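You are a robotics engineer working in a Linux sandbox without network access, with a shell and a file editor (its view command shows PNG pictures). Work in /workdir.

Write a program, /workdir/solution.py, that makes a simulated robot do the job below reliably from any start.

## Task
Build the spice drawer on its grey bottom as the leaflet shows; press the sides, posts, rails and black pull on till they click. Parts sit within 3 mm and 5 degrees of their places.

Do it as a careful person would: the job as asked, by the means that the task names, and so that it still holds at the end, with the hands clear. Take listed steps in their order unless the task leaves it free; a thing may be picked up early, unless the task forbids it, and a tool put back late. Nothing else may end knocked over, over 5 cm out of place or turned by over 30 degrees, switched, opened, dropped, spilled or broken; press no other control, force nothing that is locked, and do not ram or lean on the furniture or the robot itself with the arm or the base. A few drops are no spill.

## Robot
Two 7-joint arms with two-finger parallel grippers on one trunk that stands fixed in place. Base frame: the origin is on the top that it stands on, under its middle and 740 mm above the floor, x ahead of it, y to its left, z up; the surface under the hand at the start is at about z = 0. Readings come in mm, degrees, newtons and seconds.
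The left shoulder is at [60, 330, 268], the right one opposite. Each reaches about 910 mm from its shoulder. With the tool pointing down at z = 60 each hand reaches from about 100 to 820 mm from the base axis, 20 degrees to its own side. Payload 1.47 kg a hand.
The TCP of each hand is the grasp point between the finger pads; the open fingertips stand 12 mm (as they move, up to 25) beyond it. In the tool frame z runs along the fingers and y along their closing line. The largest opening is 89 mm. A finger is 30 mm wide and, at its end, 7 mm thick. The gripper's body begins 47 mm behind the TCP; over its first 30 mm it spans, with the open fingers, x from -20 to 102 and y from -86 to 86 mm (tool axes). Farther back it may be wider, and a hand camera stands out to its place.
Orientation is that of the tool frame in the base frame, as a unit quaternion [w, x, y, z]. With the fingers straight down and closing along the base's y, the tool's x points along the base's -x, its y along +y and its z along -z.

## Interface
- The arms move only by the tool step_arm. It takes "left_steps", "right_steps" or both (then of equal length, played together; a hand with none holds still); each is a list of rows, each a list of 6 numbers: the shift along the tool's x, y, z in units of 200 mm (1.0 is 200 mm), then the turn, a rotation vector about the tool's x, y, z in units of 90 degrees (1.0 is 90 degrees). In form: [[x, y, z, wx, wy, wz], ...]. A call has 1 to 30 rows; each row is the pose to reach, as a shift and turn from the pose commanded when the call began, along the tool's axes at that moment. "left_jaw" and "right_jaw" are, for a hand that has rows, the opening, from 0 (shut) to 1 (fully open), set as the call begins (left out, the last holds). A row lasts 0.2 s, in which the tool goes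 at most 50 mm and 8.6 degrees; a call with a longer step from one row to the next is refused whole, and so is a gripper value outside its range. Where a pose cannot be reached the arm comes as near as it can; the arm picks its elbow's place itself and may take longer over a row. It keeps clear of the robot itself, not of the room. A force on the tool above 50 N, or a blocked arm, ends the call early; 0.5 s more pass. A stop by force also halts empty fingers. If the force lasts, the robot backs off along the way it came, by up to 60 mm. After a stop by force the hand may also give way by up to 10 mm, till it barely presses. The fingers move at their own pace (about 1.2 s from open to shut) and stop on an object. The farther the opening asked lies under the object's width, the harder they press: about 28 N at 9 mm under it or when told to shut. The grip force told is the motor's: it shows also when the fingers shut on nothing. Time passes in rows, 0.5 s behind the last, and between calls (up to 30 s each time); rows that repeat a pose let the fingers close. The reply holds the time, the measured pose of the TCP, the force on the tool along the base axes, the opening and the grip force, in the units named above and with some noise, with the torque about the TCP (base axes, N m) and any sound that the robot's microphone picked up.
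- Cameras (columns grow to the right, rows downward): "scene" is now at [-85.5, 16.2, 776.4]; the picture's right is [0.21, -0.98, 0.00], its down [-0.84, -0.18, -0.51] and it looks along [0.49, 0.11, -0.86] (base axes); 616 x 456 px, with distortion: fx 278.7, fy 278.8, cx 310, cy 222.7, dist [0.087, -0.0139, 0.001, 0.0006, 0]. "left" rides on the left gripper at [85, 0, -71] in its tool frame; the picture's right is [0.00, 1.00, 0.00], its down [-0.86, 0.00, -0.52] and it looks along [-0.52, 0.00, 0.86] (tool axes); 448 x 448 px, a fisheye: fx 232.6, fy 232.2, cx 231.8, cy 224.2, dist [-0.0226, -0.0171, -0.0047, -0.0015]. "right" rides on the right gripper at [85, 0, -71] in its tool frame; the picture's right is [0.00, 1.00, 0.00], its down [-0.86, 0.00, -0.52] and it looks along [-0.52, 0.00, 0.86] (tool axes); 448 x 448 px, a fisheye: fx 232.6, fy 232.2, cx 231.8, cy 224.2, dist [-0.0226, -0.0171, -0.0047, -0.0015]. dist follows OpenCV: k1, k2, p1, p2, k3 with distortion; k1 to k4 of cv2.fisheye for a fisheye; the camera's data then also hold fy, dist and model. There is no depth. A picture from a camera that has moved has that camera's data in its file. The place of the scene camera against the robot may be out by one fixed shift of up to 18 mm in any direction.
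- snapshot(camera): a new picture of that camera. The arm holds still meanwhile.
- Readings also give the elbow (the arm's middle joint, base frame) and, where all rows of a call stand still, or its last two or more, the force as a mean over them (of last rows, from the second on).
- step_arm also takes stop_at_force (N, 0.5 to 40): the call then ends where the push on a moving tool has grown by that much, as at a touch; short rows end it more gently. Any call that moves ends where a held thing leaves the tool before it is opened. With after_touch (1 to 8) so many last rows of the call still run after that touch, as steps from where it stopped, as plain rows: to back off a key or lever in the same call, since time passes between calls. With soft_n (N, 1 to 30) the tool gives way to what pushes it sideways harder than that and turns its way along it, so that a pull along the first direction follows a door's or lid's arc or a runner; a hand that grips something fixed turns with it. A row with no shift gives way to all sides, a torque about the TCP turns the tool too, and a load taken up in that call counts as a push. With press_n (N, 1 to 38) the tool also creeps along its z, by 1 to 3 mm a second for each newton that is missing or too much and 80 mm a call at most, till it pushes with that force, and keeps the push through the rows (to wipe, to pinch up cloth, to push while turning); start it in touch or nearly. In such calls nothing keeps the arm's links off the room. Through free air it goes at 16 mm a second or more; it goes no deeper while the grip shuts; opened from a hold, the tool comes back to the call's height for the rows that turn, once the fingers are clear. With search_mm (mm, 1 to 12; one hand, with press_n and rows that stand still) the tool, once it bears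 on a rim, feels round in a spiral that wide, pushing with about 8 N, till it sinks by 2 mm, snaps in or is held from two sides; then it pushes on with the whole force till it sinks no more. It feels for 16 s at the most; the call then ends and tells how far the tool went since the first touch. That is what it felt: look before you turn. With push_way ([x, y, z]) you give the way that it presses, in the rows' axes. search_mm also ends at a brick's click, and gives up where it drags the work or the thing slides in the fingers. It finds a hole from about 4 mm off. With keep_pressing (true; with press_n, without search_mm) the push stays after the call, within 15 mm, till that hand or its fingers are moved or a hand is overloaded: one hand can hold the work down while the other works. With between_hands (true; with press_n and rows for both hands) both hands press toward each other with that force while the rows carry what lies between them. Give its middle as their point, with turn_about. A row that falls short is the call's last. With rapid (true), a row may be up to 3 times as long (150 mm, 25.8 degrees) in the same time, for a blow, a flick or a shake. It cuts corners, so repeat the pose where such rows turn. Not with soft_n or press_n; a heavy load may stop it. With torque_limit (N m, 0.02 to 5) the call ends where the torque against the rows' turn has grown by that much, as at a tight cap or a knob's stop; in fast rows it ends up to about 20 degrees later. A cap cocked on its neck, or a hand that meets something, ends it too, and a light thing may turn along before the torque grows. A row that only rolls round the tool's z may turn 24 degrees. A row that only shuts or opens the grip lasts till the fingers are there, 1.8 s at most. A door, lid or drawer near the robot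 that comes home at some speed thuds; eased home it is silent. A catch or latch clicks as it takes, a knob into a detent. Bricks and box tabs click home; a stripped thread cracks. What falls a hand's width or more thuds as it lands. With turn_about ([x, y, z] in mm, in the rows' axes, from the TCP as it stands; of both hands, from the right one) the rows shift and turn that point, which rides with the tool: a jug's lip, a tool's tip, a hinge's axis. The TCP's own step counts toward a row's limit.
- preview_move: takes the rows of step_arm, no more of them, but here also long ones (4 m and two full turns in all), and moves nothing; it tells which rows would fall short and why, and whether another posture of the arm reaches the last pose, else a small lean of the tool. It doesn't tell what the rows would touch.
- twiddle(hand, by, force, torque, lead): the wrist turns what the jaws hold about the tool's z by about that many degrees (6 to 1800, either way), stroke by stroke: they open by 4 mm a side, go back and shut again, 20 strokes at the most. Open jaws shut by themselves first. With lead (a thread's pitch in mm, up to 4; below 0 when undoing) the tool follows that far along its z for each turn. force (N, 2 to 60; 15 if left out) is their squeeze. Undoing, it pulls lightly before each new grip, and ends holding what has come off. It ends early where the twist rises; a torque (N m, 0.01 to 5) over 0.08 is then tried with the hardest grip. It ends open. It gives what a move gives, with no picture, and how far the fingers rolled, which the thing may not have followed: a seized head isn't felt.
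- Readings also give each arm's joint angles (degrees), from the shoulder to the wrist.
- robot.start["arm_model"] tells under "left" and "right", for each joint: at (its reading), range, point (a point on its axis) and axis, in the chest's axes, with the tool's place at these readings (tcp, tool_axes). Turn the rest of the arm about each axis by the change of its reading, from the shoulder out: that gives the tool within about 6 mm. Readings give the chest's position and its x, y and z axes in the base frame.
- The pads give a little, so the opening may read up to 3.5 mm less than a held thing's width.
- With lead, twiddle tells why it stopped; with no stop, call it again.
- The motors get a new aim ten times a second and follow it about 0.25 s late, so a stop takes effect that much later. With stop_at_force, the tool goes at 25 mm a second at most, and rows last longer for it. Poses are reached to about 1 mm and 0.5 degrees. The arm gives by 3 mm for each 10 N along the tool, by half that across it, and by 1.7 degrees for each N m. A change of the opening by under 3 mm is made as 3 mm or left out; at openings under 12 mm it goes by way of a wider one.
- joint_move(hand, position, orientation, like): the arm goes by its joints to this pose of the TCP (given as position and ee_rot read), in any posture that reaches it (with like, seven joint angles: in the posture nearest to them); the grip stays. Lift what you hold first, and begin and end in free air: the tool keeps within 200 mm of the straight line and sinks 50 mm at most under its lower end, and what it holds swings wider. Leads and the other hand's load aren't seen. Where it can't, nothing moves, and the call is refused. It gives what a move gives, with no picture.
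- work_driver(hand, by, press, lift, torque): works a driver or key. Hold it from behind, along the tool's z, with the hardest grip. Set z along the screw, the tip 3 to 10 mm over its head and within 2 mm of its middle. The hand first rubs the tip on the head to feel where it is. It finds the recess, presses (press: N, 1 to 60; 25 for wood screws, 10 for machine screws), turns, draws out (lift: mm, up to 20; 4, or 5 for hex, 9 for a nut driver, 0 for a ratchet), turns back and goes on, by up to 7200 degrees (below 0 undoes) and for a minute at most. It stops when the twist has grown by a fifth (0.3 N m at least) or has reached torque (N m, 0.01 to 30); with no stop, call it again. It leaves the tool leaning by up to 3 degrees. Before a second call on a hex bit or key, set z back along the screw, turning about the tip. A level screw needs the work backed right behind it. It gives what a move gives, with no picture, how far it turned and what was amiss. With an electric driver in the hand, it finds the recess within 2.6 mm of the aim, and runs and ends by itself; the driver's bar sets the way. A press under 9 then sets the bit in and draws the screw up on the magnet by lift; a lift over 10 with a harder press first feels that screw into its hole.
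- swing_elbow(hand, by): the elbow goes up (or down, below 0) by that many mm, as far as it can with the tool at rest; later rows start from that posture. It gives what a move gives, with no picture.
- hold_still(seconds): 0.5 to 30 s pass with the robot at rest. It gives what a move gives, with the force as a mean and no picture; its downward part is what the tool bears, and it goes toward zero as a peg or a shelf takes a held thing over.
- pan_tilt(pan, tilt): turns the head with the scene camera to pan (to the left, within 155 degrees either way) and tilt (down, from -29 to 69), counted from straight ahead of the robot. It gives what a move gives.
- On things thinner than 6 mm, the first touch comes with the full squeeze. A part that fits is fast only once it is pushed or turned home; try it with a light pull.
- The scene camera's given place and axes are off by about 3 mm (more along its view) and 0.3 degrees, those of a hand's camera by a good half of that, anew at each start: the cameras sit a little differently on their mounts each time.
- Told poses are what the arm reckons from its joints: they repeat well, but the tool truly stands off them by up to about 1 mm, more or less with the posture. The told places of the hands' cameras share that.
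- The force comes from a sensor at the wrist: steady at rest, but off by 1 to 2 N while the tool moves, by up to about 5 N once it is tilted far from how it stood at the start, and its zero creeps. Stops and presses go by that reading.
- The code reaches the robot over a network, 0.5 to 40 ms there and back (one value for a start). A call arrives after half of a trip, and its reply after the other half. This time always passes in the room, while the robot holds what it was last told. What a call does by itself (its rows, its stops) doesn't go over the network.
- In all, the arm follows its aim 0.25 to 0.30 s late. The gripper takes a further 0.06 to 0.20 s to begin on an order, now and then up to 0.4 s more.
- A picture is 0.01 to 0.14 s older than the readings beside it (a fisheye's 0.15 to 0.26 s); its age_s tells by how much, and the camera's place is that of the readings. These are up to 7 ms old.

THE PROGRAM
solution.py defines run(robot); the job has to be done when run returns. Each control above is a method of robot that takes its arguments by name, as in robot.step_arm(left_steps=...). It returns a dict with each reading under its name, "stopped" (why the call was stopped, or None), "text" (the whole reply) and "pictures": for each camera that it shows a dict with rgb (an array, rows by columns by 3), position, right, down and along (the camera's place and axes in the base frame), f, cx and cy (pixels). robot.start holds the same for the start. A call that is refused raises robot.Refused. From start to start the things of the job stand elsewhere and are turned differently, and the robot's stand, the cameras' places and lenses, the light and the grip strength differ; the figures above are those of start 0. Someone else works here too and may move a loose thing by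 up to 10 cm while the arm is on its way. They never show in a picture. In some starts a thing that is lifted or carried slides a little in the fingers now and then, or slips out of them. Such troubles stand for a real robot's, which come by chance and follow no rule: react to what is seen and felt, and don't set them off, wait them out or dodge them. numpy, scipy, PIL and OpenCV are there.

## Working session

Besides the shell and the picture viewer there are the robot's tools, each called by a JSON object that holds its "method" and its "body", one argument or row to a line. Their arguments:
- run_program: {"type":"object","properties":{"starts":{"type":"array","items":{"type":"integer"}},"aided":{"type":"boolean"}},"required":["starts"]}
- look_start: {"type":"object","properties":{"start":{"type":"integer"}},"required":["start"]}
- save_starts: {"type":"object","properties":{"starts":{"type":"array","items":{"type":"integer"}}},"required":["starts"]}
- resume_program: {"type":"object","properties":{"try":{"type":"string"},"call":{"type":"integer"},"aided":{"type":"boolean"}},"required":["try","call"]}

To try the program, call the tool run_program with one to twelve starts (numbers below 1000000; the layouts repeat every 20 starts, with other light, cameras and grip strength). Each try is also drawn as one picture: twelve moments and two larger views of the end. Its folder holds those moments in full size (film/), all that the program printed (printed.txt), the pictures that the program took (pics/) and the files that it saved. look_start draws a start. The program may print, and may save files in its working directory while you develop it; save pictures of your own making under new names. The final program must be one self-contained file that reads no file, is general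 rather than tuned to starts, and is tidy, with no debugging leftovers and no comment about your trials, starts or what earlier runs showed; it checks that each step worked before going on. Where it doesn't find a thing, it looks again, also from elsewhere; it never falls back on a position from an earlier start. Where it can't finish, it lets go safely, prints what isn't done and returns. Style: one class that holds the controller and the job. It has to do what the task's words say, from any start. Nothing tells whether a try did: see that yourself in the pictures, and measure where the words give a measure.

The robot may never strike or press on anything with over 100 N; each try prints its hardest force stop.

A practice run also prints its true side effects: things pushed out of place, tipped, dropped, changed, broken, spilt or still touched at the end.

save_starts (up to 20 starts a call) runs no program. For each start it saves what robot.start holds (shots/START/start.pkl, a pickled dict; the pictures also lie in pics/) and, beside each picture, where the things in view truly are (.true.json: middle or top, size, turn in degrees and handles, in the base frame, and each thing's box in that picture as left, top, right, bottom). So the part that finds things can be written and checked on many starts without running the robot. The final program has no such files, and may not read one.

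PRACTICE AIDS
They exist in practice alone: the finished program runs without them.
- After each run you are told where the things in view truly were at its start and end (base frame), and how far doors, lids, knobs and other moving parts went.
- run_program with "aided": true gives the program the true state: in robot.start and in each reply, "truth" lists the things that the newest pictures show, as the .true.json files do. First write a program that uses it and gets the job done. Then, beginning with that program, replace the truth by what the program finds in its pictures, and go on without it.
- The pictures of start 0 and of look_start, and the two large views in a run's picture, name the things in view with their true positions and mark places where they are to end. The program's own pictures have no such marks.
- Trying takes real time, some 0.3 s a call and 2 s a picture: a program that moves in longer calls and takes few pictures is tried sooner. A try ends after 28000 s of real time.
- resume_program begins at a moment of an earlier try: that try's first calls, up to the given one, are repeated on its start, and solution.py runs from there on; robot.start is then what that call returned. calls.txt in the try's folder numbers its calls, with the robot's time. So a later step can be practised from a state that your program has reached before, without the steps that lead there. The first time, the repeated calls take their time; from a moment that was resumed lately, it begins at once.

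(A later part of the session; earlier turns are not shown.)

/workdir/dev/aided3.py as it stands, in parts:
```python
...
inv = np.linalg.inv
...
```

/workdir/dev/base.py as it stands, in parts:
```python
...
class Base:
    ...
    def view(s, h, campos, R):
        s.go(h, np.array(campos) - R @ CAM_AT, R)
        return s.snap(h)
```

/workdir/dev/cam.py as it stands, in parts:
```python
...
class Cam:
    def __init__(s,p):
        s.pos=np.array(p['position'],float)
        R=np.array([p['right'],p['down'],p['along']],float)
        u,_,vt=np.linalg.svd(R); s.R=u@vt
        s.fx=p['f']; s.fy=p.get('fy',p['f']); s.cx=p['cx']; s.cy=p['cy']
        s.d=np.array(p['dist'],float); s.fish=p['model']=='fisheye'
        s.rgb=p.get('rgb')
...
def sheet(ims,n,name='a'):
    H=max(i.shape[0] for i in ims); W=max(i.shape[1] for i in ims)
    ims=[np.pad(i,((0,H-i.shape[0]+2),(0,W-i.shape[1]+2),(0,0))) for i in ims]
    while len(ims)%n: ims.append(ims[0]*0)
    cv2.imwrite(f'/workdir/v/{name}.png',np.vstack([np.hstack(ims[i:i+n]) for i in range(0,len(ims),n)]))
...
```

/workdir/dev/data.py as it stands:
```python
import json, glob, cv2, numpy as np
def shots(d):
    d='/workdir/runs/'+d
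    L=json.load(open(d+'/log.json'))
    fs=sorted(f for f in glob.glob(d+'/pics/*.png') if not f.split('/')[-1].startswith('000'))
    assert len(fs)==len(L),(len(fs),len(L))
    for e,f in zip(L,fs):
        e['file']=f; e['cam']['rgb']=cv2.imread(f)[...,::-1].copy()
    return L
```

View /workdir/v/a.png

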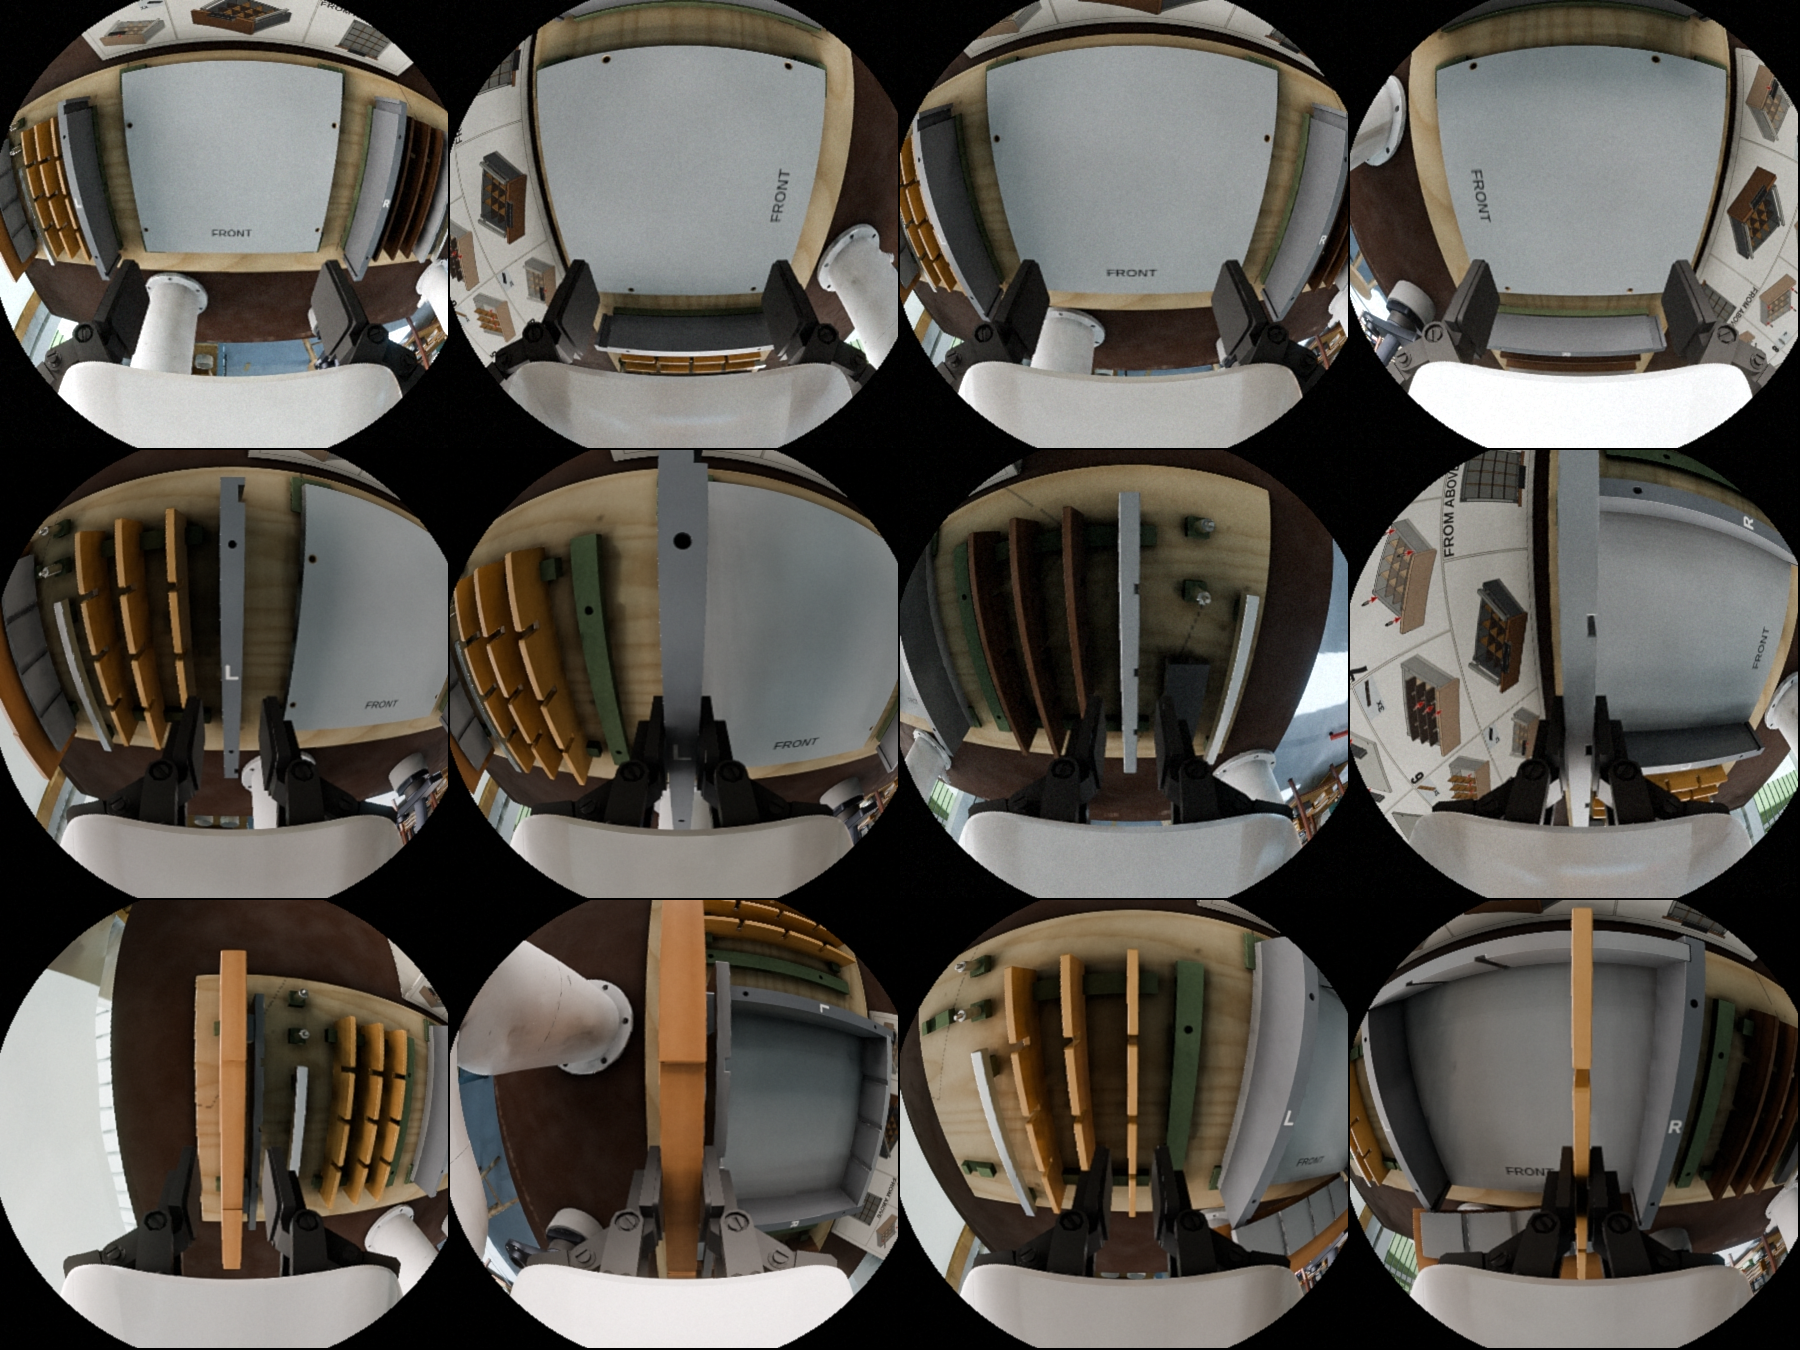

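View /workdir/v/b.png

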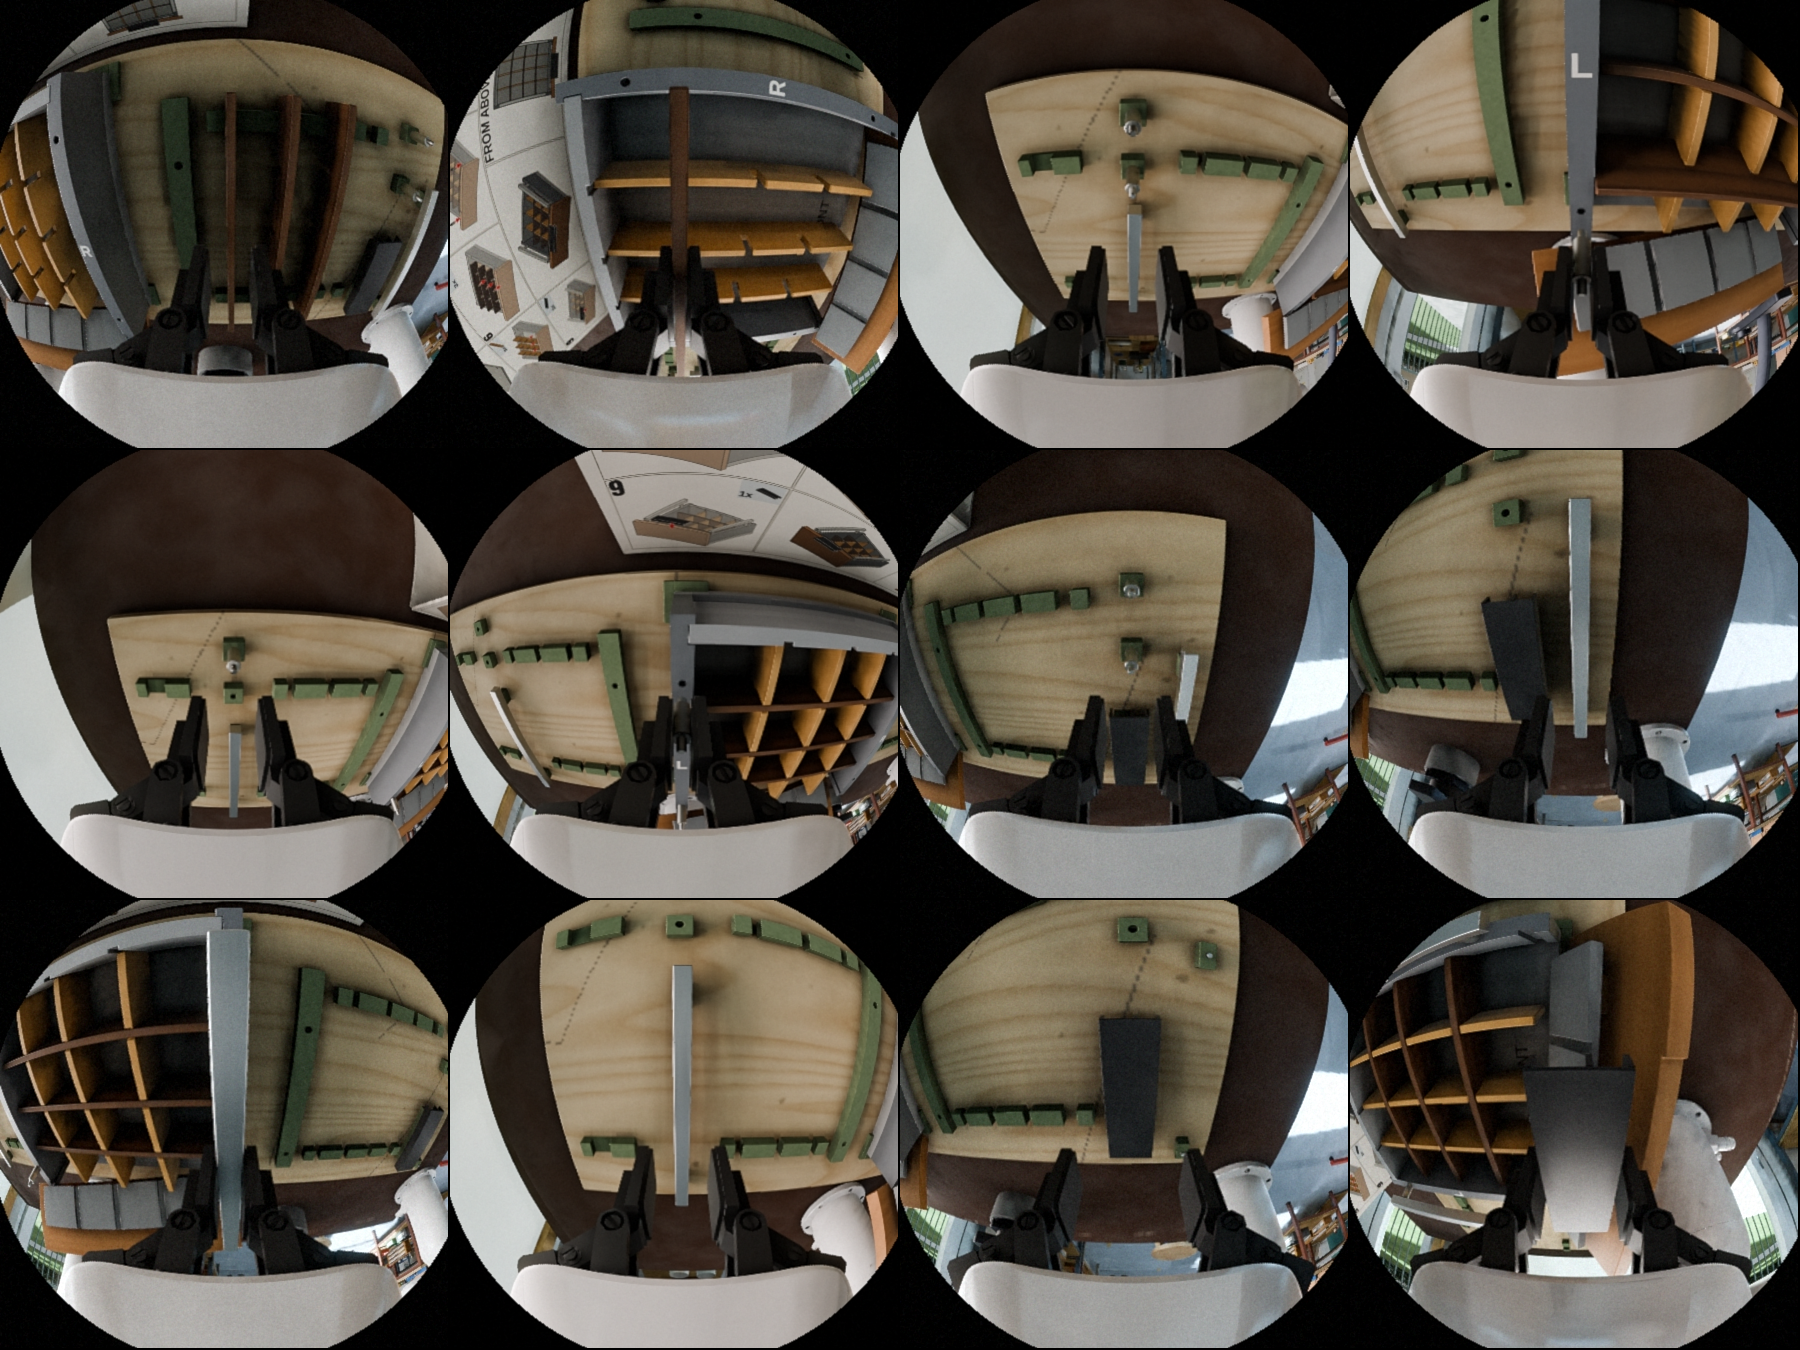

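```bash
cd /workdir/dev; cat > vis.py <<'EOF'
import itertools
import math
from types import SimpleNamespace as Record

import cv2
import numpy as np
from numpy.linalg import inv, norm
from scipy.optimize import least_squares
from scipy.spatial.transform import Rotation


def pose(x=0.0, y=0.0, z=0.0, roll=0.0, pitch=0.0, yaw=0.0):
    T = np.eye(4)
    T[:3, :3] = Rotation.from_euler('xyz', [roll, pitch, yaw], degrees=True).as_matrix()
    T[:3, 3] = x, y, z
    return T


def figures(T):
    return np.r_[T[:3, 3], Rotation.from_matrix(T[:3, :3]).as_euler('xyz', degrees=True)]


def moved(T, points):
    return points @ T[:3, :3].T + T[:3, 3]


def outline(corners, closed=True):
    """Cuts a polygon into short strokes of seven points each."""
    corners = np.array(corners, float)
    strokes = []
    for a, b in zip(corners, np.roll(corners, -1, 0)[:None if closed else -1]):
        length = norm(b - a)
        trim = min(1.0, length / 4)
        count = math.ceil(length / 10)
        strokes.append(np.linspace(a + (b - a) * trim / length, b - (b - a) * trim / length, 7 * count).reshape(count, 7, 3))
    return np.concatenate(strokes)


def slab(x0, x1, y0, y1, z=0.0, grooves=(), depth=0.0):
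    """The top outline of a board, with grooves (from, to) in its y0 face."""
    cuts = [c for a, b in grooves for c in ((a, y0, z), (a, y0 + depth, z), (b, y0 + depth, z), (b, y0, z))]
    return outline([(x0, y0, z)] + cuts + [(x1, y0, z), (x1, y1, z), (x0, y1, z)])


def ring(x, y, z, radius):
    a = np.linspace(0, 2 * np.pi, 56, endpoint=False).reshape(8, 7)
    return np.stack([x + radius * np.cos(a), y + radius * np.sin(a), z + 0 * a], -1)


def shape(strokes, *boxes):
    return Record(strokes=np.concatenate(strokes), boxes=np.array(boxes, float).reshape(-1, 3, 2))


def mirrored(s):
    return Record(strokes=s.strokes * [1, -1, 1], boxes=np.sort(s.boxes * [[1], [-1], [1]], -1))


SLOTS = [(c - 3.3, c + 3.3) for c in (-58.5, 0, 58.5)]
BOTTOM = shape([slab(-130, 130, -131, 131)] + [ring(x, y, 0, 3.2) for x in (-90, 60) for y in (-124, 124)], (-130, 130, -131, 131, -16, 0))
LEFT = shape([slab(-130, 130, -7, 7, 0, [(-121.3, -113), (112, 124.6)], 4), ring(-85, 0, 0, 2.6), ring(85, 0, 0, 2.6)], (-130, 130, -7, 7, -56, 0))
RIGHT = mirrored(LEFT)
BACK = shape([slab(-120.5, 120.5, -6, 6, 0, SLOTS, 3)], (-120.5, 120.5, -6, 6, -56, 0))
FRONT = shape([slab(-145, -60.5, -9, 9), slab(60.5, 145, -9, 9), outline([(-60.5, -9, -2.5), (60.5, -9, -2.5)], False), outline([(-60.5, 9, -2.5), (60.5, 9, -2.5)], False), slab(-120.5, 120.5, -26.85, -19.15, -39, SLOTS, 3)],
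              (-145, 145, -9, 9, -103, -2.5), (-145, -60.5, -9, 9, -3, 0), (60.5, 145, -9, 9, -3, 0), (-120.5, 120.5, -26.85, -19.15, -95, -39))
OAK = shape([slab(a, b, -3, 3) for a, b in ((-115, -59.4), (-52.6, -3.4), (3.4, 52.6), (59.4, 115))], (-115, 115, -3, 3, -45, 0))
WALNUT = shape([slab(-116.5, 116.5, -3, 3)], (-116.5, 116.5, -3, 3, -45, 0))
POST = shape([ring(0, 0, 0, 2.25), ring(0, 0, -7, 5)] + [outline([(0, y, -8), (0, y, -32)], False) for y in (-5, 5)], (-3.5, 3.5, -4.5, 4.5, -32, -7))
RAIL = shape([slab(-105, 105, -6, 6)], (-105, 105, -6, 6, -13, 0))
PULL = shape([slab(-60, 60, -19, 19)], (-60, 60, -19, 19, -14.5, 0))


def project(view, points, eye=None):
    eye = view.eye if eye is None else eye
    q = (points - eye[:3, 3]) @ eye[:3, :3]
    r = np.hypot(q[..., 0], q[..., 1]) + 1e-9
    angle = np.arctan2(r, q[..., 2])
    bent = angle * np.polyval(view.lens, np.minimum(angle, 1.2) ** 2)
    return q[..., :2] * (bent / r)[..., None] * view.focal + view.centre


def in_sight(view, points, solids):
    uv = project(view, points)
    free = (norm(uv - view.centre, axis=-1) < 216) & (uv[..., 1] < 350) & (uv[..., 0] < 443)
    for T, boxes in solids + [view.fingers]:
        back = inv(T)
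        p = moved(back, points)[..., None, :]
        way = moved(back, view.eye[:3, 3]) - p + 1e-9
        a, b = (boxes[..., 0] + .05 - p) / way, (boxes[..., 1] - .05 - p) / way
        enter, leave = np.minimum(a, b).max(-1), np.maximum(a, b).min(-1)
        free &= ~((enter < leave) & (leave > 0) & (enter < 1)).any(-1)
    return free


def sample(image, uv):
    flat = uv.reshape(-1, uv.shape[-2], 2).astype(np.float32)
    return cv2.remap(image, flat, None, cv2.INTER_CUBIC).reshape(*uv.shape[:-1], -1)


def edges_near(view, strokes, reach):
    uv = project(view, strokes)
    along = np.gradient(uv, axis=1)
    normal = along[..., ::-1] * [1, -1] / (norm(along, axis=-1, keepdims=True) + 1e-9)
    steps = np.arange(-2 * reach - 2, 2 * reach + 3) / 2
    profile = sample(view.image, uv[:, :, None] + normal[:, :, None] * steps[:, None]).mean(1)
    slope = norm(profile[:, 2:] - profile[:, :-2], axis=-1)
    a, b, c = slope[:, :-2], slope[:, 1:-1], slope[:, 2:]
    peak = (b > a) & (b >= c)
    offset = steps[2:-2] + np.where(peak, (c - a) / (4 * (2 * b - a - c) + 1e-9), 0)
    faint = 2.5 + .025 * profile[:, 2:-2].mean(-1)
    return uv[:, 3], normal[:, 3], offset, peak * b ** 2 / (b ** 2 + faint ** 2)


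def fit(view, strokes, T, span, slack, solids):
    """span: search range per dof; slack: expected scatter per dof."""
    slack = np.array(slack, float)
    world = moved(T, strokes)
    strokes = strokes[in_sight(view, world[:, ::3], solids).all(1)]
    if len(strokes) < 5:
        return Record(pose=T, score=0.0, count=0)

    def rates(q, normal):
        now = project(view, moved(T @ pose(*q), strokes[:, 3]))
        return np.stack([((project(view, moved(T @ pose(*(q + d)), strokes[:, 3])) - now) * normal).sum(-1) * 10 for d in np.eye(6) / 10], -1)

    q = np.zeros(6)
    if any(span):
        _, normal, _, _ = edges_near(view, moved(T, strokes), 1)
        J = rates(q, normal)
        reach = int(min(45, np.abs(J * span).sum(1).max() + 3))
        _, _, offset, weight = edges_near(view, moved(T, strokes), reach)
        bins = np.arange(-2 * reach, 2 * reach + 1) / 2
        table = (weight[:, None] * np.exp(-(bins[:, None] - offset[:, None]) ** 2 / 1.6)).max(-1)
        counts = np.minimum(np.ceil(np.percentile(np.abs(J), 90, axis=0) * span), 18).astype(int)
        grid = np.array(list(itertools.product(*[np.linspace(-s, s, 2 * n + 1) if n else [0] for s, n in zip(span, counts)])))
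        score = np.zeros(len(grid))
        for row, j in zip(table, J):
            score += np.interp(grid @ j, bins, row, 0, 0)
        q = grid[np.argmax(score - .5 * ((grid / (slack + 1e-9)) ** 2).sum(1))]
    for width in (1.2, .8, .6, .5):
        uv, normal, offset, weight = edges_near(view, moved(T @ pose(*q), strokes), 3)
        pick = (weight * np.exp(-offset ** 2 / 3)).argmax(1)[:, None]
        offset, weight = (np.take_along_axis(a, pick, 1)[:, 0] for a in (offset, weight))
        J = rates(q, normal) * slack
        step = np.zeros(6)
        for _ in range(4):
            w = weight / (1 + ((offset - J @ step) / width) ** 2) ** 2
            H = (J.T * w) @ J / .4 ** 2 + np.eye(6)
            step = np.linalg.solve(H, (J.T * w) @ offset / .4 ** 2 - q / (slack + 1e-9))
        q = q + step * slack
    miss = offset - J @ step
    hit = weight * np.exp(-miss ** 2 / 1.5)
    return Record(pose=T @ pose(*q), q=q, score=hit.mean(), count=len(hit), hit=hit, miss=miss, strokes=strokes, sigma=np.sqrt(np.diag(inv(H))) * slack,
                  seen=uv + normal * offset[:, None], normal=normal, weight=w)


def make_view(picture, tool, width, mount):
    eye = np.eye(4)
    eye[:3, :3] = Rotation.from_matrix(np.array([picture[k] for k in ('right', 'down', 'along')]).T).as_matrix()
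    eye[:3, 3] = picture['position']
    w = width / 2
    boxes = np.array([b for s in (1, -1) for b in ((-17, 17, s * (w + .3), s * (w + 10), -40, 26), (-19, 19, s * (w + .3), s * (w + 19), -47, 8), (-21, 21, s * (w + .3), s * 86, -60, -22))], float).reshape(-1, 3, 2)
    return Record(image=cv2.GaussianBlur(picture['rgb'].astype(np.float32), (0, 0), .6), told=eye, eye=eye @ mount, tool=tool,
                  focal=np.array([picture['f'], picture['fy']]), centre=np.array([picture['cx'], picture['cy']]),
                  lens=np.r_[picture['dist'][::-1], 1], fingers=(tool, np.sort(boxes, -1)))


def calibrate(views, B):
    mount = np.eye(4)
    for span in (7, 0):
        fits = []
        for v in views:
            v.eye = v.told @ mount
            fits.append(fit(v, BOTTOM.strokes, B, (span, span, span / 2, 0, 0, 0), (5, 5, 4, .4, .4, 1), []))
        def misses(x):
            T = B @ pose(x[6], x[7], yaw=x[8])
            return np.concatenate([((project(v, moved(T, f.strokes[:, 3]), v.told @ pose(*x[:6])) - f.seen) * f.normal).sum(1) * np.sqrt(f.weight) for v, f in zip(views, fits)] + [x[:6] * .02])
        s = least_squares(misses, np.zeros(9), loss='soft_l1', f_scale=.3)
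        x = s.x
        mount, B = pose(*x[:6]), B @ pose(x[6], x[7], yaw=x[8])
    return mount, B, fits, s
EOF
cat > t1.py <<'EOF'
from vis import *
from data import shots
import cam
np.set_printoptions(precision=2,suppress=True,linewidth=170)
def V(e,mount=np.eye(4)):
    T=np.array(e['cmd']); T[:3,3]=e['tcp']
    return make_view(e['cam'],T,e['width'],mount)
def draw(v,fs,z=2,gain=1.4):
    im=np.clip(255*(np.clip(v.image[...,::-1],0,255)/255)**(1/gain),0,255).astype(np.uint8)
    im=cv2.resize(im,None,fx=z,fy=z,interpolation=cv2.INTER_CUBIC)
    for f in fs:
        if not f.count: continue
        uv=(project(v,moved(f.pose,f.strokes))+.5)*z-.5
        for u,h in zip(uv,f.hit):
            for p in u[1::2]: cv2.circle(im,tuple(int(round(a)) for a in p),0 if z<3 else 1,(0,255,0) if h>.5 else (0,255,255) if h>.25 else (0,0,255),-1)
    return im[:int(350*z)]
def cals(L):
    B0=np.array(L[0]['K'])@pose(18,0,31); out={}
    for h in ('right','left'):
        vs=[V(e) for e in L if e['tag']=='cal' and e['hand']==h]
        out[h]=calibrate(vs,B0)+(vs,)
    return out,B0
if __name__=='__main__':
  for d in ('011_start12','011_start13'):
    L=shots(d); out,B0=cals(L)
    for h,(m,B,fs,s,vs) in out.items():
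        print(h,figures(m),figures(inv(B0)@B),np.median(np.abs(s.fun)))
        for f in fs: print('    ',figures(inv(B)@f.pose),round(f.score,2),f.count,f.sigma)
  cam.sheet([draw(v,[f]) for v,f in zip(vs,fs)],2,'a')
EOF
time python3 t1.py
```

```text
right [-0.09  0.83  1.75 -0.09  0.47 -0.98] [ 0.45 -0.3   0.    0.    0.    1.04] 0.1311289010954823
     [ 0.22 -0.09 -0.01 -0.   -0.17  0.15] 0.94 130 [0.1  0.17 0.14 0.14 0.1  0.05]
     [-0.02 -0.17 -0.08  0.14  0.03  0.12] 0.96 113 [0.14 0.09 0.09 0.06 0.09 0.04]
     [-0.16  0.25  0.35 -0.01  0.13  0.04] 0.96 101 [0.08 0.24 0.09 0.14 0.07 0.04]
     [ 0.02  0.05 -0.17 -0.1  -0.01  0.05] 0.95 118 [0.15 0.08 0.09 0.06 0.09 0.04]
left [12.63  0.55  3.95 -0.52 -4.36  6.69] [-0.37 -0.98  0.    0.    0.   -8.09] 0.13050569262661618
     [-0.06  0.13 -0.06 -0.23 -0.06 -0.25] 0.95 124 [0.1  0.17 0.14 0.14 0.1  0.05]
     [ 0.04 -0.15 -0.09  0.02 -0.05 -0.26] 0.96 117 [0.13 0.09 0.09 0.06 0.09 0.04]
     [-0.22  0.24  0.13 -0.03  0.01 -0.32] 0.96 101 [0.08 0.24 0.09 0.14 0.07 0.04]
     [ 0.19  0.1   0.01 -0.03  0.08 -0.34] 0.96 109 [0.16 0.08 0.09 0.06 0.1  0.04]
right [19.79  2.61  3.88 -0.86 -6.92 11.44] [  1.66   0.12   0.     0.     0.   -13.11] 0.15858253459996396
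     [ 0.02 -0.37 -0.43  0.26 -0.24 -0.67] 0.88 123 [0.11 0.19 0.15 0.16 0.11 0.05]
     [ 0.01 -0.43  0.13  0.42 -0.07 -0.68] 0.89 116 [0.15 0.09 0.1  0.07 0.1  0.04]
     [-0.44  0.07  0.02  0.09 -0.15 -0.76] 0.78 106 [0.09 0.3  0.11 0.17 0.08 0.05]
     [-0.11 -0.01 -0.    0.06 -0.13 -0.73] 0.88 109 [0.18 0.09 0.1  0.07 0.11 0.05]
left [-15.07   1.14  -1.25  -0.49   5.29  -9.08] [-0.7  -0.15  0.    0.    0.   10.43] 0.10604071481897455
     [ 0.    0.59 -0.09 -0.39 -0.17  0.78] 0.93 121 [0.1  0.19 0.15 0.16 0.1  0.05]
     [-0.09 -0.13 -0.01  0.09 -0.02  0.82] 0.95 109 [0.15 0.09 0.09 0.06 0.1  0.04]
     [-0.11  0.22 -0.11 -0.21 -0.06  0.76] 0.91 104 [0.08 0.24 0.1  0.14 0.07 0.04]
     [-0.16 -0.01  0.06 -0.   -0.15  0.74] 0.94 117 [0.15 0.08 0.09 0.06 0.1  0.04]
real	0m2.047s
user	0m1.855s
sys	0m0.231s
```

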